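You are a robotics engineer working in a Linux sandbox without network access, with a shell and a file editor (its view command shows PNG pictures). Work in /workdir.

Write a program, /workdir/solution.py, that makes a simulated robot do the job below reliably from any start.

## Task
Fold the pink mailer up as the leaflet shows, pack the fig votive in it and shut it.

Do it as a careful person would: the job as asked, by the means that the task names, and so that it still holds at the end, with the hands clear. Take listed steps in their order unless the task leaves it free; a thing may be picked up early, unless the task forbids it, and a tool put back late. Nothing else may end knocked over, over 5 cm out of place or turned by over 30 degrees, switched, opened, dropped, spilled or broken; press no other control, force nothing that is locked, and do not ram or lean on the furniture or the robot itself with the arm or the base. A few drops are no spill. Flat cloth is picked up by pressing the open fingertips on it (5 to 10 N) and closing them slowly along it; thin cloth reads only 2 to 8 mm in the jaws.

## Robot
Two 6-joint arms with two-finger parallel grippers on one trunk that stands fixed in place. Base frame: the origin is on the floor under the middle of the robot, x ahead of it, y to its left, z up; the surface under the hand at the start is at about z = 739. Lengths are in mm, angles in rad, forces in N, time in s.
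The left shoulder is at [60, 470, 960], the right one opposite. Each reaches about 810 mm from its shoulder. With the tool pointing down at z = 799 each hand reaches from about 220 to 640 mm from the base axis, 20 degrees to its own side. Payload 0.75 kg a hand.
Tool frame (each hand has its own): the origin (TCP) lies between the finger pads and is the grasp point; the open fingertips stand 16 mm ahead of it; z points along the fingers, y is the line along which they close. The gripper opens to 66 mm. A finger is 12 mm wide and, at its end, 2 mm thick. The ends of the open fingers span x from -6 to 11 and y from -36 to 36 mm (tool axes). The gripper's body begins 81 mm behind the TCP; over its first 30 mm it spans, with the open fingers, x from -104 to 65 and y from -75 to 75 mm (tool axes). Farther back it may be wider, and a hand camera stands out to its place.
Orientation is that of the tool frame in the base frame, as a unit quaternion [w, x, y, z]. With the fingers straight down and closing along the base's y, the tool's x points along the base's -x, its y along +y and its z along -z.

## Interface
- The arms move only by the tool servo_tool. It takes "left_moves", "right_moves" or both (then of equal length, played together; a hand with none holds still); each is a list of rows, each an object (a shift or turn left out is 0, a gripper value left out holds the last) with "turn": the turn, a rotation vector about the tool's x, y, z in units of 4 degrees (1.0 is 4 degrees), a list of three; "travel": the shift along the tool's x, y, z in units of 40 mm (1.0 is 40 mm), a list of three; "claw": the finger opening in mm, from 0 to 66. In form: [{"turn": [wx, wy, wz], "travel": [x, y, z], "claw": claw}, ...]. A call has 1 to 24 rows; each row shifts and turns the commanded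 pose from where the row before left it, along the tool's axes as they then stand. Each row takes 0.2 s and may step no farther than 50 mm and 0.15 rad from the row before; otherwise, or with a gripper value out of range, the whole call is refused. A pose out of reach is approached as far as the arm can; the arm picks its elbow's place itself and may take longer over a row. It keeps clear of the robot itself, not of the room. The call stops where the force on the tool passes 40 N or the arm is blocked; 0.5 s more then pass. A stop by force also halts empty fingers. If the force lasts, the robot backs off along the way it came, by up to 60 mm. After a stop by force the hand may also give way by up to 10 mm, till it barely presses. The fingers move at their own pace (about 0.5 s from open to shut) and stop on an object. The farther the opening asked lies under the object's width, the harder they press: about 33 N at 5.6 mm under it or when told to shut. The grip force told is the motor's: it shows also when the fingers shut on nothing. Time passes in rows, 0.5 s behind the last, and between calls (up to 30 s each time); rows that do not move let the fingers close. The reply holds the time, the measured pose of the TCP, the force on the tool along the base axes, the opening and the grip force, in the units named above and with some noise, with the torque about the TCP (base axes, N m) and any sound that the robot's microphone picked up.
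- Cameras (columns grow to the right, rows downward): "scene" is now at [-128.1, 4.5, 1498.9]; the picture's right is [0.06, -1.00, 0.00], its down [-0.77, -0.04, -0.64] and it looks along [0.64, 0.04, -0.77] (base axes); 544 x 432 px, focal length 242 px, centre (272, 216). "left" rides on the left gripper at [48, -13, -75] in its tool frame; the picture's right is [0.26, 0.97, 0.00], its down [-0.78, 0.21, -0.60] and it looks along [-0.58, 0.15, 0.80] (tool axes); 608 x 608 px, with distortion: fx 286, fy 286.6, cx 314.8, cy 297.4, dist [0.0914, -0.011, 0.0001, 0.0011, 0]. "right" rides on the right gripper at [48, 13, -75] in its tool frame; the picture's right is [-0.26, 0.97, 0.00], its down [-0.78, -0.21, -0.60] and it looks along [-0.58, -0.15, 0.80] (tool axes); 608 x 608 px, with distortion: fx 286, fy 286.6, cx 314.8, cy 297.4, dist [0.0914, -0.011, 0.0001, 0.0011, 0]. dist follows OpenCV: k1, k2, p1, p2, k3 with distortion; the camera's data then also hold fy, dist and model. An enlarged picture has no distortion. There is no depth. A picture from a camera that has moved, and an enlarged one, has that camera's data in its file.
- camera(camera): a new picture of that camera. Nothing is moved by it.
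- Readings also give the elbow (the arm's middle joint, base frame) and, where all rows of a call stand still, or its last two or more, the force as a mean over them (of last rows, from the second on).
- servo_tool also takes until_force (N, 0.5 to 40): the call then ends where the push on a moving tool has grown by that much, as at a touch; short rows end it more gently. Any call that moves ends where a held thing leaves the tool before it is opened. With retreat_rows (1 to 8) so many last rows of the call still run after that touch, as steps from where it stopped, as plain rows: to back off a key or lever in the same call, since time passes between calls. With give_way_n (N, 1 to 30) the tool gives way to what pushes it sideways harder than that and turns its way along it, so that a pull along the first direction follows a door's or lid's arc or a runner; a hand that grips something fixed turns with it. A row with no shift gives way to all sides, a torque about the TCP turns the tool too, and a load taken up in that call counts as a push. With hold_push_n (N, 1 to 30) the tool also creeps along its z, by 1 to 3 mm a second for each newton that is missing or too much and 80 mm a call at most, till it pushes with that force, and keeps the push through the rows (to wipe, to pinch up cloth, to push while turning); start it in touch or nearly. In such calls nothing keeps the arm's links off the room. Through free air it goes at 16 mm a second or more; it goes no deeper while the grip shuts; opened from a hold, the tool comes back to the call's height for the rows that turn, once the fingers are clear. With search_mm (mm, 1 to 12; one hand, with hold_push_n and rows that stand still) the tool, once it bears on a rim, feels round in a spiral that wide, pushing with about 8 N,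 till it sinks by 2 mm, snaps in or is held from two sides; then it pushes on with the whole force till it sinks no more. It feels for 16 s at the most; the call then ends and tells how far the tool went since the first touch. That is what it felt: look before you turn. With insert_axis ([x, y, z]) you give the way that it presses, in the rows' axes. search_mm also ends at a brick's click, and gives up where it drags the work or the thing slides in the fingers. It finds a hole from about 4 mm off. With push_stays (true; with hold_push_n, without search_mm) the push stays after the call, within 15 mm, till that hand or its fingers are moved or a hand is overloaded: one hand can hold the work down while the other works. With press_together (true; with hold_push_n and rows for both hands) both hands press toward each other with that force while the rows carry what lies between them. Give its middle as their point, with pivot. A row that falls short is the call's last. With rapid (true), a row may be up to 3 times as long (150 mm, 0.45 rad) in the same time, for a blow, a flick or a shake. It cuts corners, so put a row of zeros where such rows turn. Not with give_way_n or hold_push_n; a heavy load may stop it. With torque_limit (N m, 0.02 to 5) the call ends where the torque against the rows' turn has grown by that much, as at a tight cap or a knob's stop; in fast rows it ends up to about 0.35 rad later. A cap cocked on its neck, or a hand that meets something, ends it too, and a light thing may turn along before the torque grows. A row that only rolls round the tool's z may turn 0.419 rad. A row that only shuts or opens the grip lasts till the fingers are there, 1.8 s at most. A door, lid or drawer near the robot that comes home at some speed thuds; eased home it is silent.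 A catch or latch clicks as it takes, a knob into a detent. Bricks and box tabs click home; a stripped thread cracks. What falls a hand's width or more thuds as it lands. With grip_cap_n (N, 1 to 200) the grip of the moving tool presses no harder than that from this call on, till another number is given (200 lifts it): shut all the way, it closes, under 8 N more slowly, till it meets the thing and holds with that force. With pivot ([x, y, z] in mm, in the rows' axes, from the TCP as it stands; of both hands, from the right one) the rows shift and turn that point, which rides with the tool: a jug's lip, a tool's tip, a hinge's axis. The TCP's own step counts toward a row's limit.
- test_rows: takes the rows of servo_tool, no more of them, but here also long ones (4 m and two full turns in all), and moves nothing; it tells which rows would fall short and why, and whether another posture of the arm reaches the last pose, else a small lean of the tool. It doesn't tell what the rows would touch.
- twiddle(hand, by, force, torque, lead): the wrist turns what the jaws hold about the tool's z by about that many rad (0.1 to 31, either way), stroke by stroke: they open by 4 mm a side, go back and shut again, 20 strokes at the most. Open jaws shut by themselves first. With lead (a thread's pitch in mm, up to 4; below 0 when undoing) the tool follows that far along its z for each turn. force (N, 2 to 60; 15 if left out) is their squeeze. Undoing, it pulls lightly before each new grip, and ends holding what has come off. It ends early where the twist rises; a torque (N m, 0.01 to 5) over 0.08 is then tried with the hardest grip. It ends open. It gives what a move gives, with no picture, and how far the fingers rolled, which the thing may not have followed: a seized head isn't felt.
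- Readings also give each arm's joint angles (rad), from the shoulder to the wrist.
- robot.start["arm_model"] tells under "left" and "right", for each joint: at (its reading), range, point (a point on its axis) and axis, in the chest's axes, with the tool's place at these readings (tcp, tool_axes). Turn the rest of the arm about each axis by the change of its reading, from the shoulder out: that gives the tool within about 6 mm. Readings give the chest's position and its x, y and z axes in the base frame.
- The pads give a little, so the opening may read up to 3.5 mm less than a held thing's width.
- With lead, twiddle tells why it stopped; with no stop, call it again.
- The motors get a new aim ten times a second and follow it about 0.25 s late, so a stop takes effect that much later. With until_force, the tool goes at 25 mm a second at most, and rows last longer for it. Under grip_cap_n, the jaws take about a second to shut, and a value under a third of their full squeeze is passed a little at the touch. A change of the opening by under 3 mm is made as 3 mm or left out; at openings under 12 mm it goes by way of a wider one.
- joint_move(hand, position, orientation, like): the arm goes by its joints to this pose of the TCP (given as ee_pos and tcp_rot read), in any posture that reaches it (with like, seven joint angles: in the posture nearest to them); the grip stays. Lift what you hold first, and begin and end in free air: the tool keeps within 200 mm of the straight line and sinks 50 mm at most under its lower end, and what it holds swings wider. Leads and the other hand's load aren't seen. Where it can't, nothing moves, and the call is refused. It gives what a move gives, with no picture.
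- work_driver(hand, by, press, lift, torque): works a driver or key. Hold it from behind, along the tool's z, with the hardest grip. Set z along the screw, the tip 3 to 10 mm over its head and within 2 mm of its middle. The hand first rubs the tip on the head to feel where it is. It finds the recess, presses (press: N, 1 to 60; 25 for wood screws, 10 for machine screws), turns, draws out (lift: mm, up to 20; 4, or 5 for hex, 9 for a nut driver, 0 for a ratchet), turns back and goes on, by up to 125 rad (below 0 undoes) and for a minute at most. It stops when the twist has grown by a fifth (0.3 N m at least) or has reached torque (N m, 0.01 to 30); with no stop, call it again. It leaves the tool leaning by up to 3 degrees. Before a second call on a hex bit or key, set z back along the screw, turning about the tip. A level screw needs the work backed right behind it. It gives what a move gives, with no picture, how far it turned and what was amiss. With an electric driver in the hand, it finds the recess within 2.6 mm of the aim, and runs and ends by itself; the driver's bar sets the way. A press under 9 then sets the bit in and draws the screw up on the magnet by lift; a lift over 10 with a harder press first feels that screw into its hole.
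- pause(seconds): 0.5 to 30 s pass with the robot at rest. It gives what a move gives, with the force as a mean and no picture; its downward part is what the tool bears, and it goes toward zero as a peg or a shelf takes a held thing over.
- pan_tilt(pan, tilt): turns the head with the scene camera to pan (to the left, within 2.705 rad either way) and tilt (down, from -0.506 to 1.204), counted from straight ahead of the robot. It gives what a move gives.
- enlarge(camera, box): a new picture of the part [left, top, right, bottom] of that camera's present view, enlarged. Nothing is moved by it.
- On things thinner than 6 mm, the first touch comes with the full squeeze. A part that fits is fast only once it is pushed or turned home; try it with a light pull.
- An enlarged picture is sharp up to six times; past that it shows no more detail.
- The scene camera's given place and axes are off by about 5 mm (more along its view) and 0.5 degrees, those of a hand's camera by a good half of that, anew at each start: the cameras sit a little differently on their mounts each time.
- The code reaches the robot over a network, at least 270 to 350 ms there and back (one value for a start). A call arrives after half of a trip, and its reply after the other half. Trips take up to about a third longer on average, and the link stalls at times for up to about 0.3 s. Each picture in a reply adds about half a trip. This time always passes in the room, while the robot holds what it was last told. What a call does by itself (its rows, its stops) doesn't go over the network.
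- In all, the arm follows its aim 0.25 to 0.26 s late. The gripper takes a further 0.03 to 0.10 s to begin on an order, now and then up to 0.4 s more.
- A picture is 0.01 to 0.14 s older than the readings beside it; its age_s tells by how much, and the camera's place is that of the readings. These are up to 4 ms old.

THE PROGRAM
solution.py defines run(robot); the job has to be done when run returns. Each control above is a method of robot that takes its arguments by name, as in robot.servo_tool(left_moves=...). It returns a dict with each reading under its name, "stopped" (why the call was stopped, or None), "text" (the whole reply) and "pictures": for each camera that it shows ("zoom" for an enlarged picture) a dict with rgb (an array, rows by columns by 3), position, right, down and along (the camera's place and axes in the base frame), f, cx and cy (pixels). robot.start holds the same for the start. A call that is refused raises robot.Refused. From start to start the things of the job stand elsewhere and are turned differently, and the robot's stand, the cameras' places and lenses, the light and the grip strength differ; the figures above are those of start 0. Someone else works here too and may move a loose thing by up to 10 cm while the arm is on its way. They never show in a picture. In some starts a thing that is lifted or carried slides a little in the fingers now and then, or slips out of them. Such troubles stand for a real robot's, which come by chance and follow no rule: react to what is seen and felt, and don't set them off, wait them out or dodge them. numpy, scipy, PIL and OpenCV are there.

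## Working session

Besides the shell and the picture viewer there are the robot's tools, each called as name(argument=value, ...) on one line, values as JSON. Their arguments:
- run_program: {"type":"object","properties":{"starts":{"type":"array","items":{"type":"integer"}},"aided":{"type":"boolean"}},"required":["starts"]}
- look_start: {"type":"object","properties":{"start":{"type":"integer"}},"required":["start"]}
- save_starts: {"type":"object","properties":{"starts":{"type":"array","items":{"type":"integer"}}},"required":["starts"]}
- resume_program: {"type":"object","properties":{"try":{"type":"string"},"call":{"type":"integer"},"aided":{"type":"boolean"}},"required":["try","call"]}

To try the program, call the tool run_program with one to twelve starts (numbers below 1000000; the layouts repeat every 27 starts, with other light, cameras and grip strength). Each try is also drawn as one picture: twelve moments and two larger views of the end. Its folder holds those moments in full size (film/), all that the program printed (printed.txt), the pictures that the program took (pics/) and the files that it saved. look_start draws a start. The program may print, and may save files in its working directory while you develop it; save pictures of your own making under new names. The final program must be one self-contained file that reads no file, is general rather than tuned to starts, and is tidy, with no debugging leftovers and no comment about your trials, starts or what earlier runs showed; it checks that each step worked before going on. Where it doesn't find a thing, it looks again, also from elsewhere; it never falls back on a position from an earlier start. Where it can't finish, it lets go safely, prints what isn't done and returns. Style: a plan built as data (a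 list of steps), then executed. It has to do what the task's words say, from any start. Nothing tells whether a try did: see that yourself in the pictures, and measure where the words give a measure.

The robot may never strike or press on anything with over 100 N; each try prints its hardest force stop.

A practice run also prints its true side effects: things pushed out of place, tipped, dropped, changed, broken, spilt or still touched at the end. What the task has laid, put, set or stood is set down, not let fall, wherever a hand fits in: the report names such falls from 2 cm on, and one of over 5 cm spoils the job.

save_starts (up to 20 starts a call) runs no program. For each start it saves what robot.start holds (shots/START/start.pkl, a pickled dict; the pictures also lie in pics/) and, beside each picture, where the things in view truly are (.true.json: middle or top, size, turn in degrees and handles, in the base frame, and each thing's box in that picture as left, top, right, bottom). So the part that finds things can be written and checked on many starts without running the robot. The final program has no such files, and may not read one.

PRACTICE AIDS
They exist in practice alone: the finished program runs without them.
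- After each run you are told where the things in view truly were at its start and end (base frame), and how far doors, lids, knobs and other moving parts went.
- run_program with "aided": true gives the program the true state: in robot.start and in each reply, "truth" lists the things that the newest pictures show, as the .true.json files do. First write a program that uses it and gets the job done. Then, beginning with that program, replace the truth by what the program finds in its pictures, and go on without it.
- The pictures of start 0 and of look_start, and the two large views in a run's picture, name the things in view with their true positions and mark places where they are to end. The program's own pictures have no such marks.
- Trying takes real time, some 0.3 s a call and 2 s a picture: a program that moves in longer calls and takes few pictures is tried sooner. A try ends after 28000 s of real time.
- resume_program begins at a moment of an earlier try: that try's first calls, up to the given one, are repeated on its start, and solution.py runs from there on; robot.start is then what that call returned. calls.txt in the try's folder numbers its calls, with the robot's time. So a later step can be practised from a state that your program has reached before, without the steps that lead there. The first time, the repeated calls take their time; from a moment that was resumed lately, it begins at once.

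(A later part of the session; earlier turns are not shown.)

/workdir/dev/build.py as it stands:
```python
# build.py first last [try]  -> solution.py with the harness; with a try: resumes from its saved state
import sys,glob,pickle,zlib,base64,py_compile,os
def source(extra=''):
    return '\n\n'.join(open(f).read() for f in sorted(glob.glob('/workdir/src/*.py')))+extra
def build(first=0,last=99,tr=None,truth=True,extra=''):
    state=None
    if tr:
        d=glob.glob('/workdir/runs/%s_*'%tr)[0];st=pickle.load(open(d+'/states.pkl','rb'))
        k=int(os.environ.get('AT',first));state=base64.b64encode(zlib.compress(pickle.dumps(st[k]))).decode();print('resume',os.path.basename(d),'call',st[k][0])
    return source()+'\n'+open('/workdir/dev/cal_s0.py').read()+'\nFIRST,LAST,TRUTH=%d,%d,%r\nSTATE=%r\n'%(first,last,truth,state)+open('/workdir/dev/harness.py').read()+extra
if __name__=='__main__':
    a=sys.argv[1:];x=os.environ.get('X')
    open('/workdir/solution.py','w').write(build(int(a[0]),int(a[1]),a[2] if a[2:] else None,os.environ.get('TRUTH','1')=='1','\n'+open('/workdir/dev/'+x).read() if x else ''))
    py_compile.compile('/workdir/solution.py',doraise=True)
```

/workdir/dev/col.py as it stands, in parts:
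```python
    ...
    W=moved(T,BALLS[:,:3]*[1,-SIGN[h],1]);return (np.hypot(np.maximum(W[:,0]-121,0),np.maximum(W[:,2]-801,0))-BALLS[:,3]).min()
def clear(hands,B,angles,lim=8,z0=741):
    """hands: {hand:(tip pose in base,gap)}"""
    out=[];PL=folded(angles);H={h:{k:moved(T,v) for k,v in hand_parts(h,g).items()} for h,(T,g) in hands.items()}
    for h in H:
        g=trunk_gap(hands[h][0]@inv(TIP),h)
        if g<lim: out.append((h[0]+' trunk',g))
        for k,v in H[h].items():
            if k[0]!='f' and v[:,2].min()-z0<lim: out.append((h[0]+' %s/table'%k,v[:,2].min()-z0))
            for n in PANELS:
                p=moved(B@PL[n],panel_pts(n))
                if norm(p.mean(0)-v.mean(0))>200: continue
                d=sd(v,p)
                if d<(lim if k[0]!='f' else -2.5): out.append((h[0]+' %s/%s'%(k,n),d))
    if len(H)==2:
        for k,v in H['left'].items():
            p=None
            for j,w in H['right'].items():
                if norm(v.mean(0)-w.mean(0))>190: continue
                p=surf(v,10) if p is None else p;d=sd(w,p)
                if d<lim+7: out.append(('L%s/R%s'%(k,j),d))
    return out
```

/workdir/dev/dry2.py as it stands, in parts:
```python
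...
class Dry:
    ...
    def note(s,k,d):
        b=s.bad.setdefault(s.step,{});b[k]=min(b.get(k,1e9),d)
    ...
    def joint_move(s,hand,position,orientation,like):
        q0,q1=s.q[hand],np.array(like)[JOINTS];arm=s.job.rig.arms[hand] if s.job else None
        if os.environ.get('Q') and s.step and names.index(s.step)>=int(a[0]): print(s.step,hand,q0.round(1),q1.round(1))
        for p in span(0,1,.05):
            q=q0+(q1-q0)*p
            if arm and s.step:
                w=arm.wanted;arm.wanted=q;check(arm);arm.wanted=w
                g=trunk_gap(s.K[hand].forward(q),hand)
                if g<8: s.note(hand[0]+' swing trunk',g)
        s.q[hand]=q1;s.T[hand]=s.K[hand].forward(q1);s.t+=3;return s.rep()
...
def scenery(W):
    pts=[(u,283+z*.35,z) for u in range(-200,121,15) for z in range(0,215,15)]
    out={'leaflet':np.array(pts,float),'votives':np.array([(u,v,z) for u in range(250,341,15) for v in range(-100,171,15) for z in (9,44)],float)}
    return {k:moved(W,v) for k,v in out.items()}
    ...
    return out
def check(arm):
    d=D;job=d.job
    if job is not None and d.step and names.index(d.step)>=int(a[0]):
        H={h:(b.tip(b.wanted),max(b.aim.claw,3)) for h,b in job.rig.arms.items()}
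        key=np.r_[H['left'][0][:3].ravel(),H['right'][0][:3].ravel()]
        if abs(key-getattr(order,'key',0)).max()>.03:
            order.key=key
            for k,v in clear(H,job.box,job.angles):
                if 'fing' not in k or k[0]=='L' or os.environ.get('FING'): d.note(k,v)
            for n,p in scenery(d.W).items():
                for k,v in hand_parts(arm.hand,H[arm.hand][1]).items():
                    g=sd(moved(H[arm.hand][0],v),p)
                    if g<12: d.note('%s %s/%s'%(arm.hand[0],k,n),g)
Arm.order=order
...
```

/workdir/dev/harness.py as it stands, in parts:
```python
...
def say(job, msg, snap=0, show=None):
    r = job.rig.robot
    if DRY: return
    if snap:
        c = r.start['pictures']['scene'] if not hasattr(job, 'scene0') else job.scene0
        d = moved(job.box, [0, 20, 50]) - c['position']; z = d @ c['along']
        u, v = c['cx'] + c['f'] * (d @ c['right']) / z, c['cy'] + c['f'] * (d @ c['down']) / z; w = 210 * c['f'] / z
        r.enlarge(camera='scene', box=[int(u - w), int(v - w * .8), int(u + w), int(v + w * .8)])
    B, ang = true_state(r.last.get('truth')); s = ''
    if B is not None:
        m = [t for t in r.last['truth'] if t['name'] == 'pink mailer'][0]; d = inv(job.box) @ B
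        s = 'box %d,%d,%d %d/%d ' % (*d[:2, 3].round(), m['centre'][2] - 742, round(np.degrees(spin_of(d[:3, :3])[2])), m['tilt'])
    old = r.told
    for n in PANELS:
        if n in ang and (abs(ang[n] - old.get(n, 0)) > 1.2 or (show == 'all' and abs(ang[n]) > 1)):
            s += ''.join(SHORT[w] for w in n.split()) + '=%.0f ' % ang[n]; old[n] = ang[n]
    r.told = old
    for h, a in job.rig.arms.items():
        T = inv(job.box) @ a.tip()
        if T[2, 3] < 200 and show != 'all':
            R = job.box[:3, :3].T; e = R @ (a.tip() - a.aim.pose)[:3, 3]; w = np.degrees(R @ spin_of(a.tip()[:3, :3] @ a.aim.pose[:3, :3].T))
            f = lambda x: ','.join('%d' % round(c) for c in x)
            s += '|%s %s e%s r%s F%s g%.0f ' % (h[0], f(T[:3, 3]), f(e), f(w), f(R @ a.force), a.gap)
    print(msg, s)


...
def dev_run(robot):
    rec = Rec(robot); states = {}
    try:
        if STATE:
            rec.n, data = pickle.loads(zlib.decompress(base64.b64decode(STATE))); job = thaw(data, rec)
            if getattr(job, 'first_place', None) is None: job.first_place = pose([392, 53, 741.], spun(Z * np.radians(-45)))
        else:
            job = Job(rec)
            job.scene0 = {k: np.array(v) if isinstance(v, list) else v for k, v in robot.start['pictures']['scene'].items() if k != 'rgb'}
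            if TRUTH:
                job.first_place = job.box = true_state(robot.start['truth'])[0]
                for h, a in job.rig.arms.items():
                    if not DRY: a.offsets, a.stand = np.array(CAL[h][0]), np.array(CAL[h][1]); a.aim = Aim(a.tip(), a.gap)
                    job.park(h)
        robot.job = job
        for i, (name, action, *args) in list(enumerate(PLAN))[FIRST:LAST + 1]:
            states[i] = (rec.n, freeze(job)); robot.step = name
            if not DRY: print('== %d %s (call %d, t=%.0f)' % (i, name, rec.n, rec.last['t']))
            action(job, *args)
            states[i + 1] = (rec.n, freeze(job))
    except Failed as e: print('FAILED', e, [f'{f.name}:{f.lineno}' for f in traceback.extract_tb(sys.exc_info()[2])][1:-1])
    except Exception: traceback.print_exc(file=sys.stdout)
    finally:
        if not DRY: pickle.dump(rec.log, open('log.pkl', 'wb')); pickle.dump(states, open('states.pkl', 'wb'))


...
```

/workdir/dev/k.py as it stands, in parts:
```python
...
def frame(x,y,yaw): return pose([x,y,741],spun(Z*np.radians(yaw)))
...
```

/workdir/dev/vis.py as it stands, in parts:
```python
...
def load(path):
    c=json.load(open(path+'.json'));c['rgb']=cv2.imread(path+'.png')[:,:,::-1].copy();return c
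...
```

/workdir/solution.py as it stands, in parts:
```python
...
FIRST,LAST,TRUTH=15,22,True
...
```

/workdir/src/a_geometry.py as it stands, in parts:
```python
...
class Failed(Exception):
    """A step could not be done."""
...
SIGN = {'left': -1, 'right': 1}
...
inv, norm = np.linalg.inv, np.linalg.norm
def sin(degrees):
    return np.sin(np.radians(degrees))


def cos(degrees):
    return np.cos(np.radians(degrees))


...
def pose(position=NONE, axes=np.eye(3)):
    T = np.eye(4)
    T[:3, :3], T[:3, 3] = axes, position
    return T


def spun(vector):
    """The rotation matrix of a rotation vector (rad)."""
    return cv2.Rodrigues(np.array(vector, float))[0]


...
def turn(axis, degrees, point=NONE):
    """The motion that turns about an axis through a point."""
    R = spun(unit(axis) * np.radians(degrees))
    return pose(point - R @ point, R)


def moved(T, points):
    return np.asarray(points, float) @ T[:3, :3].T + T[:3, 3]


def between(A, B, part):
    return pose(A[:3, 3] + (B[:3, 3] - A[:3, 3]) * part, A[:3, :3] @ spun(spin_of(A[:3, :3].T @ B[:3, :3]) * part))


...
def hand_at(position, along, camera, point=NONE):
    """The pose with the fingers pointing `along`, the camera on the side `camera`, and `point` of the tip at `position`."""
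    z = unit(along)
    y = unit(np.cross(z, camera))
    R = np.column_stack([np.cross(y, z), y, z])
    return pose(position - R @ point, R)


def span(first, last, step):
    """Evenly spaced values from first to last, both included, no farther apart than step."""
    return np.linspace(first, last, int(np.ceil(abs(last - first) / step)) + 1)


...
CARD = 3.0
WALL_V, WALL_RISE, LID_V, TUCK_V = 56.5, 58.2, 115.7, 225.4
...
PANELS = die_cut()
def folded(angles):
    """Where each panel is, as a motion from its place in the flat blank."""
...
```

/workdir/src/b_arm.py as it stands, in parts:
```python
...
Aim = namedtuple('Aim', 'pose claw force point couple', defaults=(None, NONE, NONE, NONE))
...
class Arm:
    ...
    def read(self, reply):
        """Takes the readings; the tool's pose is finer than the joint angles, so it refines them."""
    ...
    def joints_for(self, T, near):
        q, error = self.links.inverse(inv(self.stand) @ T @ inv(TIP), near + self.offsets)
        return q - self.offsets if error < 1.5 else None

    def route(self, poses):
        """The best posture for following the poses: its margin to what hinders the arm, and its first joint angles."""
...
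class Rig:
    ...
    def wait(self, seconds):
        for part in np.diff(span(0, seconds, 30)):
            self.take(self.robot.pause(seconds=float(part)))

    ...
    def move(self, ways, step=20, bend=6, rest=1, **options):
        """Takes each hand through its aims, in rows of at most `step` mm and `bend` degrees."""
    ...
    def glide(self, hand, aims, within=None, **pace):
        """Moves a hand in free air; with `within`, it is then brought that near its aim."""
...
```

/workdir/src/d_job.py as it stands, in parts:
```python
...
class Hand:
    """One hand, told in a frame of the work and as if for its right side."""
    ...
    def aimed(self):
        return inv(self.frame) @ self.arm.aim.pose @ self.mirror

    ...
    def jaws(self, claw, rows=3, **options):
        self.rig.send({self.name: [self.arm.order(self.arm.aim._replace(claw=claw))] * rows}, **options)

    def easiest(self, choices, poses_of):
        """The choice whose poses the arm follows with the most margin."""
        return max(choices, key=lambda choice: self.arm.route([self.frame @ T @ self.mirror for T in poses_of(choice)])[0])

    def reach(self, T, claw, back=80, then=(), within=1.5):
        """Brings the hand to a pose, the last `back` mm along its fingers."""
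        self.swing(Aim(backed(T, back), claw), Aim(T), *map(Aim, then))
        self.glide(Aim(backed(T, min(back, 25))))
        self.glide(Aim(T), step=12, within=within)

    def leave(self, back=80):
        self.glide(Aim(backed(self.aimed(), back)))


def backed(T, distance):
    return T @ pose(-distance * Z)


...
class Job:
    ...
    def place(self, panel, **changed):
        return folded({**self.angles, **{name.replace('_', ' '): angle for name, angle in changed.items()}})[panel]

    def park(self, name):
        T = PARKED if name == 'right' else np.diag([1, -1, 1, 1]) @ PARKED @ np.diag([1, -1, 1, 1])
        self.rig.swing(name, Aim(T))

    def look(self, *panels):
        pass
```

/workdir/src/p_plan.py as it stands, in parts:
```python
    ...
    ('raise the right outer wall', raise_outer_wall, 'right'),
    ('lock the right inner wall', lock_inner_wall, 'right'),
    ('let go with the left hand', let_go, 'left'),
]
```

```bash
cd /workdir; cat > src/g_votive.py <<'E'
# ---------------------------------------------------------------- the votive

VOTIVE_RADIUS, VOTIVE_HEIGHT = 26, 35
# The corners of the right hand that come lowest when it leans with its camera underneath, in the tip's frame.
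UNDERSIDE = np.array([(x, y, z) for x, z in [(61, -80), (76, -102)] for y in (-10, 13, 36)]
                     + [(5 + 0.23 * t, s * (35 + 0.36 * t), -t) for t in (0, 15, 30, 45) for s in (-1, 1)])


def on_votive(foot, bearing, lean):
    """The pose that takes a votive by its sides, with the hand leaning toward the bearing."""
    out = np.array([cos(bearing), sin(bearing), 0])
    return hand_at(foot + 25 * Z, -sin(lean) * out - cos(lean) * Z, out, [0, 0, -10])


def votive_grasp(job):
    """The bearing and the least lean with which the right hand reaches the votive, clear of the other votives."""
    arm = job.rig.arms['right']
    toward = arm.links.points[1] - job.votive

    def clear(T):
        gaps = [np.maximum(norm(way[:, :2], axis=1) - VOTIVE_RADIUS, way[:, 2] - VOTIVE_HEIGHT).min()
                for way in (moved(T, UNDERSIDE) - foot for foot in job.other_votives)]
        return min(gaps, default=np.inf) > 7

    for lean in range(24, 58, 3):
        for swerve in (0, -10, 10, -20, 20, -30, 30, -45, 45):
            bearing = np.degrees(np.arctan2(toward[1], toward[0])) + swerve
            T = on_votive(job.votive, bearing, lean)
            if clear(T) and arm.route([backed(T, 90), T, pose(70 * Z) @ backed(T, 20)])[0] > 0.1:
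                return bearing, lean
    raise Failed('the votive is out of reach')


def take_votive(job):
    hand = Hand(job.rig, 'right', np.eye(4))
    bearing, job.lean = votive_grasp(job)
    print(bearing, job.lean)
    T = on_votive(job.votive, bearing, job.lean)
    hand.reach(T, 66, back=90, then=[pose(70 * Z) @ backed(T, 20)], within=1.5)
    say(job, 'there')
    hand.jaws(0, rows=6, grip_cap_n=25)
    print(hand.arm.gap, hand.arm.grip)
    hand.glide(Aim(pose(20 * Z) @ T), Aim(pose(70 * Z) @ backed(T, 20)), step=10)
    print(hand.arm.gap, hand.arm.grip)


def put_votive(job):
    """Carries the votive over the wall and sets it on the floor of the box."""
    hand = job.hand('right')
    tip = max(job.lean - 36, 0)

    def setting(u, bearing):
        foot = np.array([u, 14, CARD])
        T = on_votive(foot + VOTIVE_RADIUS * sin(tip) * Z, bearing, job.lean)
        return turn(T[:3, 1], -tip, foot) @ T

    def way(choice):
        above = pose(85 * Z - 18 * V) @ setting(*choice)
        start = hand.aimed()
        return [pose((above - start)[2, 3] * Z) @ between(start, pose((start - above)[2, 3] * Z) @ above, part)
                for part in (0.15, 0.4, 0.7, 1)] + [pose(35 * Z - 6 * V) @ setting(*choice), setting(*choice)]

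    poses = way(hand.easiest([(u, bearing) for u in (0, 12, 24) for bearing in (-90, -80, -70)], way))
    hand.glide(*map(Aim, poses[:-1]), step=14, bend=4, within=2)
    say(job, 'above')
    hand.glide(Aim(pose(6 * Z) @ poses[-1]), step=6, within=1.5)
    hand.move(Aim(poses[-1], None, -3 * Z), step=1.5, rest=2)
    say(job, 'down', snap=1)
    hand.move(Aim(poses[-1], 66), rest=3)
    hand.glide(Aim(poses[-2]), Aim(poses[-3]), step=10)
    job.park('right')
    job.look()
E
cat > src/h_lid.py <<'E'
# ---------------------------------------------------------------- the lid

TUCK_CREASE = PANELS['tuck flap'].point
ON_TUCK = hand_at([48, TUCK_V + 28, CARD / 2], [-cos(25), -sin(25), 0], V)
# A fingertip's way from behind a wing until it is over-bent: its u and z on the flat lid, the hand's lean and nod.
WING_WAY = [(114, -16, 45, 0), (114, 2, 45, 2), (107, 22, 48, 10), (93, 36, 52, 17), (77, 40, 56, 22),
            (60, 35, 60, 26), (48, 24, 62, 28), (43, 14, 62, 28)]


def holding_tuck(job, **angles):
    return job.place('tuck flap', **angles) @ ON_TUCK


def bend_tuck(job, name, lid, tuck):
    """Brings the lid and the tuck flap to these angles, by the flap."""
    hand = job.hand(name)
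    first = np.array([job.angles['lid'], job.angles['tuck flap']])
    steps = [first + ([lid, tuck] - first) * part for part in span(0, 1, 8 / abs([lid, tuck] - first).max())[1:]]
    hand.move(*[Aim(holding_tuck(job, lid=a, tuck_flap=b)) for a, b in steps], step=8, bend=4)
    job.angles.update({'lid': lid, 'tuck flap': tuck})


def take_tuck(job, name, *later):
    hand = job.hand(name)
    hand.reach(holding_tuck(job), 34, back=60, then=[holding_tuck(job, lid=lid, tuck_flap=tuck) for lid, tuck in later], within=2)
    hand.jaws(0, rows=4, grip_cap_n=200)
    say(job, 'holds')


def crease_tuck(job, bend=140, seconds=5):
    """The right hand pinches the tuck flap from the side and rolls it well past a right angle."""
    take_tuck(job, 'right', (-15, 70), (-15, bend))
    bend_tuck(job, 'right', -15, bend)
    say(job, 'bent', snap=1)
    job.rig.wait(seconds)
    bend_tuck(job, 'right', -15, 72)
    say(job, 'back')


def fold_wing(job, side, seconds=4):
    """A fingertip pushes the wing round until it lies nearly flat on the lid, which the other hand holds."""
    hand, lid = job.hand(side), job.place('lid')

    def pushing(u, z, lean, nod):
        along = [-sin(lean) * cos(nod), -cos(lean) * cos(nod), -sin(nod)]
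        return Aim(lid @ hand_at([u, LID_V + 62, z], along, -V), 0)

    aims = [pushing(*place) for place in WING_WAY]
    hand.reach(aims[0].pose, 0, back=60, then=[aim.pose for aim in aims], within=3)
    for aim in aims[1:]:
        hand.move(aim, step=8, bend=4)
        say(job, 'push')
    job.rig.wait(seconds)
    hand.move(*aims[-2:2:-1], step=6, bend=4)
    hand.leave(60)
    job.angles[f'{side} lid wing'] = 92
    job.look(f'{side} lid wing')


def leave_tuck(job, name):
    hand = job.hand(name)
    hand.jaws(30)
    hand.leave(70)
E
python - <<'E'
p='src/p_plan.py';s=open(p).read()
s=s.replace("""lock_inner_wall, 'right'),
    ('let go with the left hand', let_go, 'left'),
""","""lock_inner_wall, 'right'),
    ('let go with the left hand', let_go, 'left'),
    ('take the votive', take_votive),
    ('put the votive in', put_votive),
    ('crease the tuck flap', crease_tuck),
    ('fold the left wing', fold_wing, 'left'),
    ('take the tuck flap with the left hand', take_tuck, 'left', (40, 80)),
    ('leave the tuck flap', leave_tuck, 'right'),
    ('fold the right wing', fold_wing, 'right'),
    ('lower the lid', bend_tuck, 'left', 40, 80),
""")
open(p,'w').write(s)
p='dev/harness.py';s=open(p).read()
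s=s.replace("""        robot.job = job
""","""        robot.job = job
        if TRUTH and not hasattr(job, 'votive'):
            job.votive = np.array([[*t['centre'][:2], 750.] for t in robot.start['truth'] if t['name'] == 'fig votive'] + [[608, -151, 750.]])[0]
            job.other_votives = [job.votive + [-53, -67, 0], job.votive + [53, 67, 0]]
""")
s=s.replace("""    old = r.told
""","""    old = r.told
    for t in r.last.get('truth') or []:
        if t['name'] == 'fig votive' and norm(np.array(t['centre']) - old.get('fig', t['centre'] + Z * 9)) > 1.5:
            s += 'fig %d,%d,%d/%d ' % (*moved(inv(job.box), t['centre']).round(), t['tilt']); old['fig'] = np.array(t['centre'])
""")
open(p,'w').write(s)
p='dev/dry2.py';s=open(p).read()
s=s.replace("for n,p in scenery(d.W).items():","for n,p in scenery(d.W).items():\n                if n=='votives' and 'votive' in d.step: continue")
open(p,'w').write(s)
E
python dev/dry2.py 23 30 0 1 2 7 8 | cut -c1-300 | head -50
```

```text
-149.7987899428398 24
2 0
2 0
start 0 [392.  53.] 254 calls 488 s
    24 put the votive in: r cam/front wall 5
-145.2840532272499 33
2 0
2 0
start 1 [392. 124.] 254 calls 489 s
    23 take the votive: r rail/tuck flap 0; r cam/right lid wing 4; r limit1 6
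    24 put the votive in: r rail/tuck flap -8; r cam/right lid wing 0; r cam/front wall 3
-141.9857139020883 24
2 0
2 0
start 2 [322. 124.] 254 calls 487 s
    24 put the votive in: r limit1 6; r cam/front wall 5
    25 crease the tuck flap: r limit3 0
    26 fold the left wing: l rail/leaflet 7
    29 fold the right wing: r singular 12
-138.83762104372363 30
2 0
2 0
start 7 [357. 159.] 254 calls 488 s
    23 take the votive: r rail/right lid wing 7
    24 put the votive in: r cam/front wall 3
    25 crease the tuck flap: r limit3 0
    29 fold the right wing: r singular 12
-147.04819052873017 36
2 0
2 0
start 8 [428.  88.] 254 calls 488 s
    23 take the votive: r rail/tuck flap 0; r cam/right lid wing 2
    24 put the votive in: r rail/tuck flap -6; r cam/right lid wing -1; r cam/front wall 3
```

```bash
cd /workdir; cat dev/k.py; cat > dev/t4.py <<'E'
from k import *
np.set_printoptions(precision=2,suppress=True,linewidth=150)
print(job.rig.arms['right'].links.range.T)
for y in (50,114):
  job.box=pose([365,y,741],spun(Z*np.radians(-97)))
  job.angles.update({'back wall':89,'lid':-26})
  for name in SIGN:
    h=job.hand(name)
    for cam in (V,-V):
      for yaw in (15,25,35):
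        G=hand_at([48,TUCK_V+28,1.5],[-cos(yaw),-sin(yaw),0],cam)
        P=[h.frame@job.place('tuck flap',lid=l,tuck_flap=t)@G@h.mirror for l,t in [(-26,0),(-20,35),(-15,70),(-15,105),(-15,140)]]
        m,q=h.arm.route(P);qs=[]
        if q is not None:
            for T in P: q=h.arm.joints_for(T,q);qs.append(q)
        print(y,name,cam[1],yaw,'%.2f'%m,*(qs[0][3:],qs[2][3:],qs[-1][3:]) if qs else '')
E
cd dev; python t4.py
```

```text
# helpers for posture studies
from build import source
import pickle,json
exec(source());exec(open('/workdir/dev/col.py').read())
np.set_printoptions(suppress=True,linewidth=200,precision=2)
LAY={0:(392,53),1:(392,124),2:(322,124),5:(357,88),7:(357,159),8:(428,88)}
class R0:
    start=pickle.load(open('/workdir/shots/0/start.pkl','rb'))
def frame(x,y,yaw): return pose([x,y,741],spun(Z*np.radians(yaw)))
def follow(hand,poses):
    a=Arm(R0.start,hand)
    q=a.route(poses)[1]
    if q is None: return None
    out=[]
    for T in poses: q=a.joints_for(T,q);out.append(q)
    return np.array(out)
def brief(hand,poses):
    Q=follow(hand,poses)
    if Q is None: return 'unreachable'
    return 'q2 %.2f..%.2f el %.2f..%.2f q4 %.1f..%.1f q5 %.2f..%.2f q6 %.1f..%.1f trunk %d'%(*[f(Q[:,j]) for j in (1,2,3,4,5) for f in (min,max)],min(trunk_gap(T@inv(TIP),hand) for T in poses))Traceback (most recent call last):
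  File "/workdir/dev/t4.py", line 3, in <module>
    print(job.rig.arms['right'].links.range.T)
          ^^^
NameError: name 'job' is not defined. Did you mean: 'Job'?
```

```bash
cd /workdir/dev; echo "job=Job(R0)" >> k.py; python t4.py
```

```text
[[-3.05 -1.82  0.03 -3.05 -1.83 -3.05]
 [ 3.05  1.22  3.11  3.05  2.2   3.05]]
50 left 1.0 15 0.35 [1.43 1.35 1.54] [ 1.9   1.12 -0.31] [ 2.11  1.47 -1.74]
50 left 1.0 25 0.29 [1.23 1.37 1.7 ] [ 2.01  0.92 -0.35] [ 2.34  1.55 -1.84]
50 left 1.0 35 0.10 [1.05 1.45 1.87] [ 2.16  0.71 -0.42] [ 2.58  1.65 -1.91]
50 left -1.0 15 0.16 [-1.72 -1.35  1.56] [-1.24 -1.12 -0.31] [-1.02 -1.47 -1.76]
50 left -1.0 25 0.01 [-1.91 -1.38  1.73] [-1.12 -0.91 -0.35] [-0.79 -1.56 -1.86]
50 left -1.0 35 -0.15 [-2.1  -1.46  1.89] [-0.97 -0.69 -0.42] [-0.55 -1.66 -1.92]
50 right 1.0 15 0.15 [1.7  1.   1.45] [ 2.44  0.85 -0.53] [ 2.62  1.3  -1.92]
50 right 1.0 25 -0.23 [1.41 1.01 1.71] [ 2.67  0.65 -0.67] [ 2.87  1.41 -2.01]
50 right 1.0 35 -inf
50 right -1.0 15 0.34 [-1.46 -1.    1.48] [-0.69 -0.84 -0.54] [-0.5  -1.3  -1.93]
50 right -1.0 25 0.17 [-1.75 -1.01  1.74] [-0.45 -0.63 -0.68] [-0.25 -1.41 -2.02]
50 right -1.0 35 -0.00 [-2.01 -1.1   2.  ] [-0.07 -0.44 -0.98] [-0.01 -1.51 -2.07]
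114 left 1.0 15 0.37 [1.38 1.44 1.46] [ 1.78  1.23 -0.33] [ 1.97  1.55 -1.76]
114 left 1.0 25 0.31 [1.2  1.45 1.61] [ 1.89  1.04 -0.36] [ 2.19  1.64 -1.87]
114 left 1.0 35 0.15 [1.02 1.5  1.74] [ 2.02  0.83 -0.41] [ 2.41  1.75 -1.93]
114 left -1.0 15 0.07 [-1.77 -1.44  1.49] [-1.35 -1.22 -0.33] [-1.16 -1.56 -1.78]
114 left -1.0 25 -0.07 [-1.95 -1.46  1.63] [-1.24 -1.03 -0.36] [-0.94 -1.65 -1.88]
114 left -1.0 35 -0.24 [-2.12 -1.51  1.77] [-1.1  -0.81 -0.41] [-0.71 -1.76 -1.95]
114 right 1.0 15 0.04 [1.69 0.9  1.57] [ 2.51  0.72 -0.52] [ 2.71  1.16 -1.91]
114 right 1.0 25 -0.35 [1.37 0.94 1.87] [ 2.77  0.52 -0.71] [ 2.97  1.26 -2.02]
114 right 1.0 35 -inf
114 right -1.0 15 0.36 [-1.47 -0.9   1.6 ] [-0.61 -0.71 -0.53] [-0.41 -1.16 -1.92]
114 right -1.0 25 0.24 [-1.8  -0.94  1.9 ] [-0.34 -0.51 -0.73] [-0.16 -1.26 -2.03]
114 right -1.0 35 -0.00 [-2.08 -1.08  2.19] [ 0.17 -0.34 -1.17] [ 0.07 -1.35 -2.12]
```

```bash
cd /workdir; cat > src/g_votive.py <<'E'
# ---------------------------------------------------------------- the votive

VOTIVE_RADIUS, VOTIVE_HEIGHT = 26, 35
# Balls (middle and radius) that cover the open right hand, in the tip's frame.
HAND_BALLS = np.array([(0, s * y, z, r) for s in (-1, 1) for y, z, r in
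                       [(36, -5, 8), (41, -25, 14), (47, -50, 21), (55, -75, 26), (58, -106, 28), (20, -106, 28)]]
                      + [(54, 13, -102, 31), (-50, 0, -131, 32), (-92, 0, -131, 32), (0, 0, -140, 45), (0, 0, -190, 45)])


def on_votive(foot, bearing, lean):
    """The pose that takes a votive by its sides, with the hand leaning toward the bearing."""
    out = np.array([cos(bearing), sin(bearing), 0])
    return hand_at(foot + 25 * Z, -sin(lean) * out - cos(lean) * Z, out, [0, 0, -10])


def votive_grasp(job):
    """The bearing and lean with which the right hand reaches the votive, most upright and clear of what stands near."""
    arm = job.rig.arms['right']
    toward = arm.links.points[1] - job.votive
    rim = np.array([(VOTIVE_RADIUS * cos(a), VOTIVE_RADIUS * sin(a), VOTIVE_HEIGHT) for a in range(0, 360, 15)])
    near = np.vstack([moved(job.box, job.outlines()), *[foot + rim for foot in job.other_votives]])

    def merit(grasp):
        T = on_votive(job.votive, *grasp)
        way = [backed(T, 90), backed(T, 45), T, pose(40 * Z) @ backed(T, 20)]
        gap = min((norm(moved(T, HAND_BALLS[:, :3])[:, None] - near, axis=2).T - HAND_BALLS[:, 3]).min() for T in way)
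        return min(gap, 14) - 0.4 * grasp[1] + 100 * min(arm.route(way)[0], 0.16)

    bearing = np.degrees(np.arctan2(toward[1], toward[0]))
    return max([(bearing + swerve, lean) for swerve in (0, -15, 15, 30, 45) for lean in range(24, 56, 4)], key=merit)


def take_votive(job):
    hand = Hand(job.rig, 'right', np.eye(4))
    bearing, job.lean = votive_grasp(job)
    print(bearing, job.lean)
    T = on_votive(job.votive, bearing, job.lean)
    lifted = pose(40 * Z) @ backed(T, 20)
    hand.reach(T, 66, back=90, then=[lifted], within=1.5)
    say(job, 'there')
    hand.jaws(0, rows=6, grip_cap_n=25)
    print(hand.arm.gap, hand.arm.grip)
    hand.glide(Aim(pose(15 * Z) @ T), Aim(lifted), step=10)
    print(hand.arm.gap, hand.arm.grip)


def put_votive(job):
    """Carries the votive round the lid and over the wall, and sets it on the floor of the box."""
    hand, start = job.hand('right'), job.hand('right').aimed()
    tip = max(job.lean - 36, 0)

    def way(choice):
        foot = np.array([choice[0], 10, CARD])
        T = on_votive(foot + VOTIVE_RADIUS * sin(tip) * Z, choice[1], job.lean)
        T = turn(T[:3, 1], -tip, foot) @ T
        above = pose(85 * Z - 18 * V) @ T
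        u, v, z = start[:3, 3]
        corners = [(max(u, 215), v - 30, z + 25), (215, min(v, 120), 100), (170, -5, 105), above[:3, 3]]
        carried = [pose(corner, between(start, above, part)[:3, :3]) for corner, part in zip(corners, (0.1, 0.35, 0.7, 1))]
        return carried + [pose(35 * Z - 6 * V) @ T, T]

    poses = way(hand.easiest([(u, bearing) for u in (0, 12, 24) for bearing in (-90, -80, -70)], way))
    hand.glide(*map(Aim, poses[:-1]), step=14, bend=4, within=2)
    say(job, 'above')
    hand.glide(Aim(pose(6 * Z) @ poses[-1]), step=6, within=1.5)
    hand.move(Aim(poses[-1], None, -3 * Z), step=1.5, rest=2)
    say(job, 'down', snap=1)
    hand.move(Aim(poses[-1], 66), rest=3)
    hand.glide(Aim(poses[-2]), Aim(poses[-3]), step=10)
    job.park('right')
    job.look()
E
python - <<'E'
p='src/d_job.py';s=open(p).read()
s=s.replace("""    def park(self, name):""","""    def outlines(self):
        \"\"\"Points along the edges of all panels as they stand.\"\"\"
        edges = [(moved(T, a), moved(T, b)) for name, T in folded(self.angles).items()
                 for a, b in zip(PANELS[name].outline, np.roll(PANELS[name].outline, -1, axis=0))]
        return np.vstack([np.linspace(a, b, int(norm(b - a) / 15) + 2) for a, b in edges])

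    def park(self, name):""")
open(p,'w').write(s)
p='src/h_lid.py';s=open(p).read()
s=s.replace("[-cos(25), -sin(25), 0], V)","[-cos(20), -sin(20), 0], V)")
s=s.replace("The right hand pinches the tuck flap from","The left hand pinches the tuck flap from").replace("(job, 'right', ","(job, 'left', ")
open(p,'w').write(s)
p='src/p_plan.py';s=open(p).read()
i=s.index("    ('fold the left wing'")
s=s[:i]+"""    ('fold the right wing', fold_wing, 'right'),
    ('take the tuck flap with the right hand', take_tuck, 'right', (40, 80)),
    ('leave the tuck flap', leave_tuck, 'left'),
    ('fold the left wing', fold_wing, 'left'),
    ('lower the lid', bend_tuck, 'right', 40, 80),
]
"""
open(p,'w').write(s)
E
time python dev/dry2.py 23 30 0 1 2 7 8 | cut -c1-300 | grep -v "^2 0"| head -50
```

```text
-149.7987899428398 24
start 0 [392.  53.] 254 calls 490 s
    25 crease the tuck flap: l body/leaflet 9
-145.2840532272499 36
start 1 [392. 124.] 254 calls 492 s
    23 take the votive: r rail/tuck flap 1; r cam/right lid wing 4
-141.9857139020883 24
start 2 [322. 124.] 254 calls 489 s
    24 put the votive in: r limit1 7; r cam/front wall 7
    25 crease the tuck flap: l rail/leaflet 7; l body/leaflet -6; l dummy/leaflet 1
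    26 fold the right wing: r singular 12
    29 fold the left wing: l rail/leaflet 7
-123.83762104372363 32
start 7 [357. 159.] 254 calls 491 s
    24 put the votive in: r cam/front wall 6
    25 crease the tuck flap: l body/leaflet 9
    26 fold the right wing: r singular 12
-147.04819052873017 36
start 8 [428.  88.] 254 calls 491 s
    23 take the votive: r rail/tuck flap 0; r cam/right lid wing 2
real	1m14.250s
user	1m11.917s
sys	0m1.511s
```

```bash
cd /workdir; python dev/build.py 23 30 050
```

```text
resume 050_start0 call 276
```

resume_program(try="050_start0", call=276, aided=true)

```text
start 0: the program ran to its end; ended at 757 s after 70 calls; force stops 0; side effects: none; picture: runs/051_start0/film.png
truly, at the start (base frame, mm): pink mailer middle [392.0, 53.0, 742.0], turned -45.0 degrees; fig votive middle [608.0, -151.0, 768.0], turned 139.0 degrees; pink mailer inside top [395.0, 56.0, 744.0], turned -45.0 degrees; pink mailer left back ear middle [375.0, 191.0, 743.0], turned to -0.0 degrees (shut 90.0, open 0.0); pink mailer left lid wing middle [444.0, 244.0, 743.0], turned to 0.0 degrees (shut 90.0, open 0.0); pink mailer left outer wall middle [309.0, 137.0, 742.0], turned to -0.0 degrees (shut 90.0, open 0.0); pink mailer left wall top middle [286.0, 160.0, 742.0], turned to -0.0 degrees (shut 90.0, open 0.0); pink mailer back wall middle [453.0, 114.0, 743.0], turned to 0.2 degrees (shut 90.0, open 0.0); pink mailer left inner wall middle [263.0, 183.0, 742.0], turned to -0.0 degrees (shut 90.0, open 0.0); grey silicone mat middle [482.0, 125.0, 741.0], turned -135.0 degrees; pink mailer lid middle [513.0, 174.0, 743.0], turned to 0.1 degrees (shut 90.0, open 0.0); pink mailer right front ear middle [410.0, -84.0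, 742.0], turned to 0.0 degrees (shut 90.0, open 0.0); pink mailer front wall middle [332.0, -7.0, 742.0], turned to 0.0 degrees (shut 90.0, open 0.0); pink mailer left front ear middle [255.0, 71.0, 742.0], turned to 0.0 degrees (shut 90.0, open 0.0); pink mailer tuck flap middle [570.0, 231.0, 744.0], turned to -0.0 degrees (shut 90.0, open 0.0); pink mailer right outer wall middle [476.0, -30.0, 742.0], turned to -0.0 degrees (shut 90.0, open 0.0)
truly, at the end (base frame, mm): pink mailer middle [420.0, 39.0, 795.0], turned -93.0 degrees; fig votive middle [379.0, 19.0, 758.0], turned 106.0 degrees; pink mailer inside top [423.0, 39.0, 792.0], turned -93.0 degrees; pink mailer right front ear middle [432.0, -47.0, 834.0], turned to 89.5 degrees (shut 90.0, open 0.0); pink mailer front wall middle [431.0, 38.0, 858.0], turned to 90.3 degrees (shut 90.0, open 0.0); pink mailer right inner wall middle [445.0, -44.0, 805.0], turned to 97.6 degrees (shut 90.0, open 0.0); pink mailer right outer wall middle [443.0, -51.0, 805.0], turned to 89.6 degrees (shut 90.0, open 0.0); pink mailer left front ear middle [442.0, 123.0, 834.0], turned to 89.5 degrees (shut 90.0, open 0.0); pink mailer right wall top middle [472.0, -49.0, 814.0], turned to 81.6 degrees (shut 90.0, open 0.0); pink mailer left wall top middle [482.0, 121.0, 814.0], turned to 82.6 degrees (shut 90.0, open 0.0); pink mailer left outer wall middle [454.0, 126.0, 805.0], turned to 89.6 degrees (shut 90.0, open 0.0); pink mailer left inner wall middle [455.0, 119.0, 805.0], turned to 96.6 degrees (shut 90.0, open 0.0); pink mailer left back ear middle [463.0, 122.0, 774.0], turned to 89.5 degrees (shut 90.0, open 0.0); pink mailer back wall middle [466.0, 36.0, 751.0], turned to 89.3 degrees (shut 90.0, open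 0.0); grey silicone mat middle [482.0, 124.0, 741.0], turned -135.0 degrees; pink mailer left lid wing middle [556.0, 130.0, 754.0], turned to -1.4 degrees (shut 90.0, open 0.0)
truly, parts that move: pink mailer left back ear turns from 90 (shut) to 0 (open) degrees: -0 at the start, -0 to 92.1 on the way, 89.5 at the end; pink mailer left lid wing turns from 90 (shut) to 0 (open) degrees: 0 at the start, -1.5 to 0 on the way, -1.4 at the end; pink mailer left outer wall turns from 90 (shut) to 0 (open) degrees: -0 at the start, -0 to 90.5 on the way, 89.6 at the end; pink mailer left wall top turns from 90 (shut) to 0 (open) degrees: -0 at the start, -0 to 98.1 on the way, 82.6 at the end; pink mailer back wall turns from 90 (shut) to 0 (open) degrees: 0.2 at the start, 0.2 to 92.3 on the way, 89.3 at the end; pink mailer left inner wall turns from 90 (shut) to 0 (open) degrees: -0 at the start, -0 to 109.4 on the way, 96.6 at the end; pink mailer lid turns from 90 (shut) to 0 (open) degrees: 0.1 at the start, -26.4 to 0.1 on the way, -23.2 at the end; pink mailer right front ear turns from 90 (shut) to 0 (open) degrees: 0 at the start, 0 to 90.1 on the way, 89.5 at the end
623)
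above box 3,43,54 1/72 fig 27,6,55/1 f=89 Lbe=90 Lo=90 Lt=83 Li=97 |r 25,8,54 e1,0,0 r0,0,0 F-11,4,-4 g49 
down box 3,43,54 1/72 fig 26,12,18/1 Lfe=90 |r 24,15,16 e0,0,-3 r0,0,0 F7,-3,1 g49 
look box 3,43,54 1/72 f=89 Lfe=90 Lbe=90 Lo=90 Lt=83 Li=97 Rfe=90 Ro=90 Rt=82 Ri=98 
== 25 crease the tuck flap (call 297, t=648)
holds box 0,0,54 0/72 Llidw=-1 |l -48,121,182 e0,0,-1 r0,0,0 F-3,-9,2 g0 
bent box 0,0,54 0/72 |l -48,66,150 e0,1,0 r0,0,0 F-2,-4,5 g0 
back box 0,0,54 0/72 |l -49,65,180 e-1,1,-1 r0,0,0 F-1,-1,-4 g0 
== 26 fold the right wing (call 308, t=681)
push box 0,0,54 0/72 |l -49,67,184 e-1,2,3 r0,0,0 F0,1,-4 g0 |r 114,75,119 e0,1,-1 r0,0,0 F-6,12,-2 g0 
push box 0,0,54 0/72 |l -49,67,185 e-1,2,3 r1,0,0 F1,1,-3 g0 |r 106,55,124 e-1,0,-1 r0,0,0 F-6,10,-3 g0 
push box 0,0,54 0/72 |l -49,67,185 e-1,2,4 r1,0,0 F1,1,-4 g0 |r 93,43,128 e0,1,-2 r0,0,0 F-6,9,-4 g0 
push box -2,-2,54 -1/72 |l -49,67,186 e-1,3,4 r1,0,0 F2,1,-2 g0 |r 76,40,131 e-1,2,0 r0,0,0 F-6,8,-4 g0 
push box -3,-2,54 -1/72 |l -49,67,186 e-1,2,4 r1,0,0 F0,2,-4 g0 |r 60,43,129 e0,0,0 r0,0,0 F-1,1,3 g0 
push box -3,-2,54 -1/72 |l -49,68,187 e-1,3,5 r1,0,0 F2,1,-3 g0 |r 48,53,126 e0,0,0 r0,0,0 F7,-5,4 g0 
push box -3,-2,54 -1/72 |l -49,68,187 e-1,3,5 r1,0,0 F1,2,-3 g0 |r 42,62,124 e-1,0,0 r0,0,0 F5,-6,2 g0 
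look box -4,8,54 -8/72 f=90 b=89 Lbe=90 Lo=90 Lt=83 Li=97 Rfe=90 Rbe=90 Ro=90 Rt=82 Ri=98 
== 27 take the tuck flap with the right hand (call 323, t=710)
holds box 0,0,54 0/72 |l -53,53,190 e-2,3,8 r1,0,0 F0,1,-2 g0 |r 47,65,181 e-1,1,-1 r0,0,0 F4,-4,3 g0 
== 28 leave the tuck flap (call 328, t=720)
== 29 fold the left wing (call 330, t=724)
push box 0,0,54 0/72 |l -115,72,116 e-1,-1,-4 r0,0,0 F1,13,-3 g0 |r 46,65,181 e-2,1,-1 r0,0,0 F2,-1,2 g0 
push box 0,0,54 0/72 |l -107,54,122 e0,0,-4 r0,0,0 F2,10,-3 g0 |r 46,65,181 e-2,1,-1 r0,0,0 F2,0,1 g0 
push box 0,0,54 0/72 |l -93,41,127 e0,0,-3 r0,0,0 F2,9,-3 g0 |r 46,65,181 e-2,1,-1 r0,0,0 F1,0,2 g0 
push box 4,-2,53 2/72 |l -77,37,130 e0,0,-1 r0,0,0 F1,8,-3 g0 |r 46,65,180 e-2,1,-1 r0,0,0 F2,-1,0 g0 
push box 4,-2,54 2/72 |l -59,41,129 e1,-1,-1 r0,0,0 F0,2,2 g0 |r 46,65,180 e-2,1,-2 r0,0,0 F2,-1,2 g0 
push box 4,-2,54 2/72 |l -47,52,125 e1,0,-2 r0,0,0 F-3,-6,2 g0 |r 46,65,180 e-2,1,-2 r0,0,0 F2,-1,2 g0 
push box 4,-2,54 2/72 |l -42,61,123 e1,-1,-1 r0,0,0 F-4,-6,2 g0 |r 46,65,180 e-2,1,-2 r0,0,0 F2,-1,2 g0 
look box 5,2,53 6/72 f=90 b=89 Lfe=90 Lbe=90 Lo=90 Lt=83 Li=97 Rfe=90 Rbe=90 Ro=90 Rt=82 Ri=98 
== 30 lower the lid (call 345, t=751)
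```

```bash
cd /workdir; head -12 runs/051_start0/printed.txt | cut -c1-200; sed -n 274,290p runs/051_start0/calls.txt | cut -c1-200; python - <<'E'
import pickle
L=pickle.load(open('/workdir/runs/051_start0/log.pkl','rb'))
for n,k,r in L[:14]:
    m=[t for t in r.get('truth') or [] if t['name']=='pink mailer']
    print(n,r['t'],r['right_ee_pos'],m and (m[0]['centre'],m[0]['tilt']))
E
```

```text
== 23 take the votive (call 276, t=607)
-149.83151938514092 24
there box 3,43,54 1/72 fig 189,246,27/0 b=89 lid=-23 Rfe=90 Rbe=90 Ro=90 Rt=82 Ri=98 |r 187,248,24 e1,-1,0 r0,0,0 F0,-1,-2 g66 
49.1 22.7
49.1 23.0
== 24 put the votive in (call 285, t=623)
above box 3,43,54 1/72 fig 27,6,55/1 f=89 Lbe=90 Lo=90 Lt=83 Li=97 |r 25,8,54 e1,0,0 r0,0,0 F-11,4,-4 g49 
down box 3,43,54 1/72 fig 26,12,18/1 Lfe=90 |r 24,15,16 e0,0,-3 r0,0,0 F7,-3,1 g49 
look box 3,43,54 1/72 f=89 Lfe=90 Lbe=90 Lo=90 Lt=83 Li=97 Rfe=90 Ro=90 Rt=82 Ri=98 
== 25 crease the tuck flap (call 297, t=648)
holds box 0,0,54 0/72 Llidw=-1 |l -48,121,182 e0,0,-1 r0,0,0 F-3,-9,2 g0 
bent box 0,0,54 0/72 |l -48,66,150 e0,1,0 r0,0,0 F-2,-4,5 g0 
274 604.2 s servo_tool
275 606.5 s joint_move
276 606.8 s enlarge
277 609.2 s servo_tool
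278 611.1 s joint_move
279 612.9 s servo_tool
280 614.5 s servo_tool
281 615.8 s servo_tool
282 617.0 s servo_tool
283 618.2 s servo_tool
284 620.6 s servo_tool
285 623.0 s servo_tool
286 629.0 s servo_tool
287 632.4 s servo_tool
288 633.6 s servo_tool
289 634.9 s servo_tool
290 636.1 s servo_tool
start 606.8 [333.7, -32.2, 847.6] ([368.0, 45.0, 742.0], 0)
servo_tool 609.2 [333.4, -32.1, 848.4] ([368.0, 45.0, 742.0], 0)
joint_move 611.1 [573.6, -166.6, 865.1] ([411.0, 40.0, 796.0], 72)
servo_tool 612.9 [597.8, -152.4, 806.3] ([411.0, 40.0, 796.0], 72)
servo_tool 614.5 [606.9, -146.9, 783.4] ([411.0, 40.0, 796.0], 72)
servo_tool 615.8 [605.5, -143.0, 782.2] ([411.0, 40.0, 796.0], 72)
servo_tool 617.0 [603.9, -146.5, 781.2] ([411.0, 40.0, 796.0], 72)
servo_tool 618.2 [604.5, -146.3, 781.7] ([411.0, 40.0, 796.0], 72)
servo_tool 620.6 [606.0, -146.8, 782.8] ([411.0, 40.0, 796.0], 72)
servo_tool 623.0 [597.4, -153.2, 835.7] ([411.0, 40.0, 796.0], 72)
servo_tool 629.0 [351.7, -78.2, 860.8] ([411.0, 40.0, 796.0], 72)
servo_tool 632.4 [368.2, 28.1, 813.9] ([411.0, 40.0, 796.0], 72)
servo_tool 633.6 [370.7, 28.0, 811.4] ([411.0, 40.0, 796.0], 72)
servo_tool 634.9 [370.2, 30.2, 812.7] ([411.0, 40.0, 796.0], 72)
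```

View /workdir/runs/051_start0/film.png

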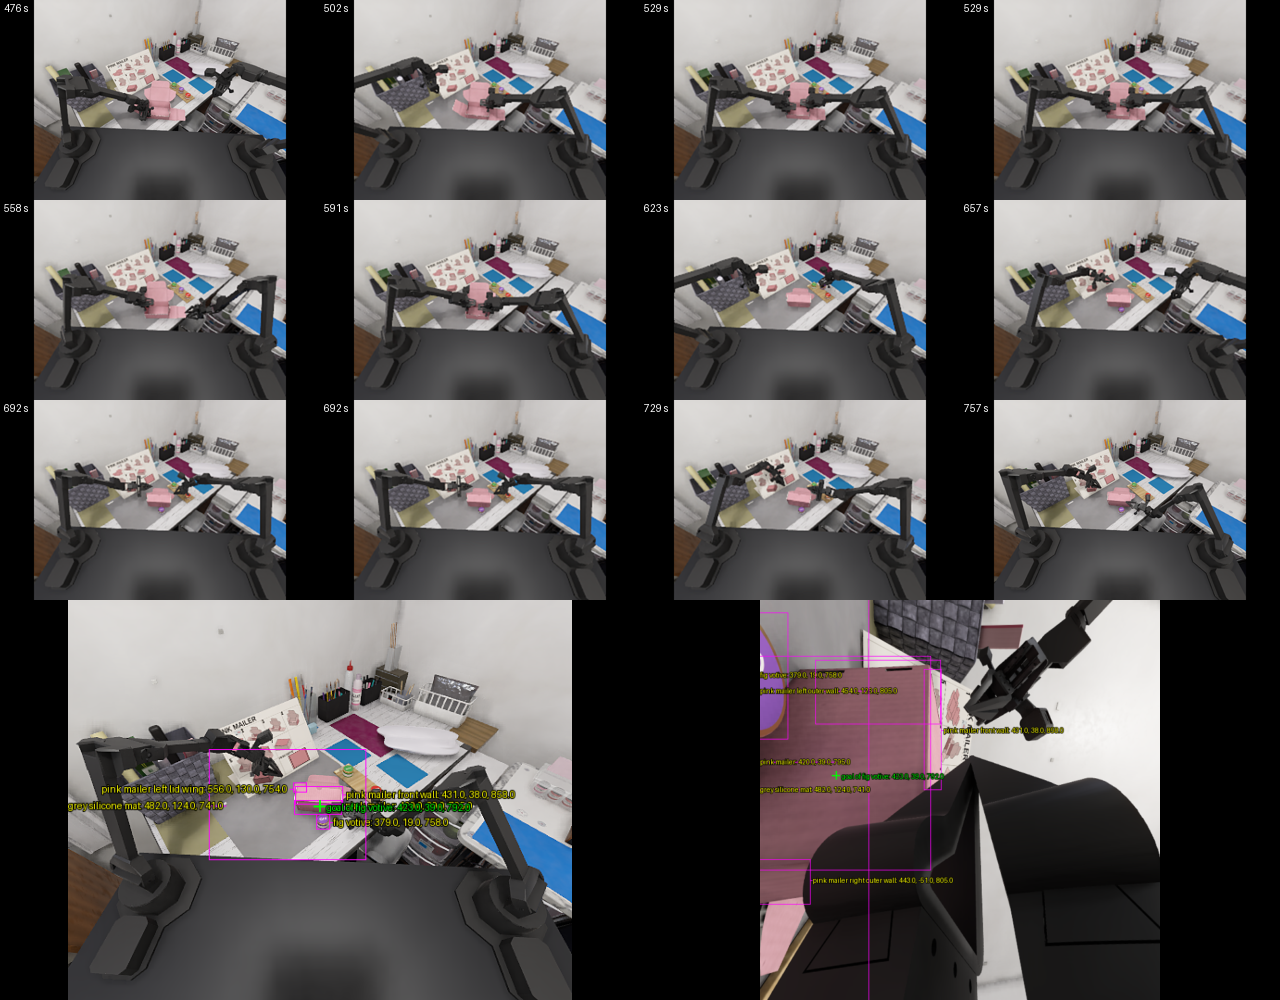

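```bash
cd /workdir; python - <<'E'
p='dev/dry2.py';s=open(p).read()
s=s.replace("w=arm.wanted;arm.wanted=q;check(arm);arm.wanted=w","w=arm.wanted;arm.wanted=q;check(arm,'~');arm.wanted=w")
s=s.replace("def check(arm):","def check(arm,sw=''):")
s=s.replace("if 'fing' not in k or k[0]=='L' or os.environ.get('FING'): d.note(k,v)","if 'fing' not in k or k[0]=='L' or os.environ.get('FING') or (sw and k[0]==arm.hand[0]): d.note(sw+k,v)")
s=s.replace("for k,v in clear(H,job.box,job.angles):","for k,v in clear(H,job.box,job.angles,swing=sw and arm.hand):")
s=s.replace("d.note('%s %s/%s'%(arm.hand[0],k,n),g)","d.note(sw+'%s %s/%s'%(arm.hand[0],k,n),g)")
open(p,'w').write(s)
p='dev/col.py';s=open(p).read()
s=s.replace("def clear(hands,B,angles,lim=8,z0=741):","def clear(hands,B,angles,lim=8,z0=741,swing=None):")
s=s.replace("if d<(lim if k[0]!='f' else -2.5)","if d<(15 if swing==h else lim if k[0]!='f' else -2.5)")
open(p,'w').write(s)
p='src/g_votive.py';s=open(p).read()
s=s.replace("""    hand = Hand(job.rig, 'right', np.eye(4))
""","""    hand = Hand(job.rig, 'right', np.eye(4))
    job.park('right')
""")
open(p,'w').write(s)
E
python dev/dry2.py 0 30 0 | cut -c1-300 | grep -v "^2 0"| head -50;python dev/build.py 23 30 050
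```

```text
-149.7987899428398 24
start 0 [392.  53.] 255 calls 493 s
    3 raise the back wall: Ldummy/Rrail 5
    6 fold the right back ear: Lcam/Rcam 13
    10 fold the left back ear: Lcam/Rcam 13
    12 raise the left outer wall: ~l dummy/leaflet -9; l dummy/leaflet -1
    14 hold with the left hand: ~l fing-1/left inner wall -1; ~l fing+1/left inner wall -2
    17 lock the left inner wall: l dummy/leaflet 6; ~l dummy/leaflet 6; l rail/left inner wall 5
    21 lock the right inner wall: r rail/right inner wall 5; Lrail/Rrail 14
    25 crease the tuck flap: l body/leaflet 9; ~l body/leaflet 9
resume 050_start0 call 276
```

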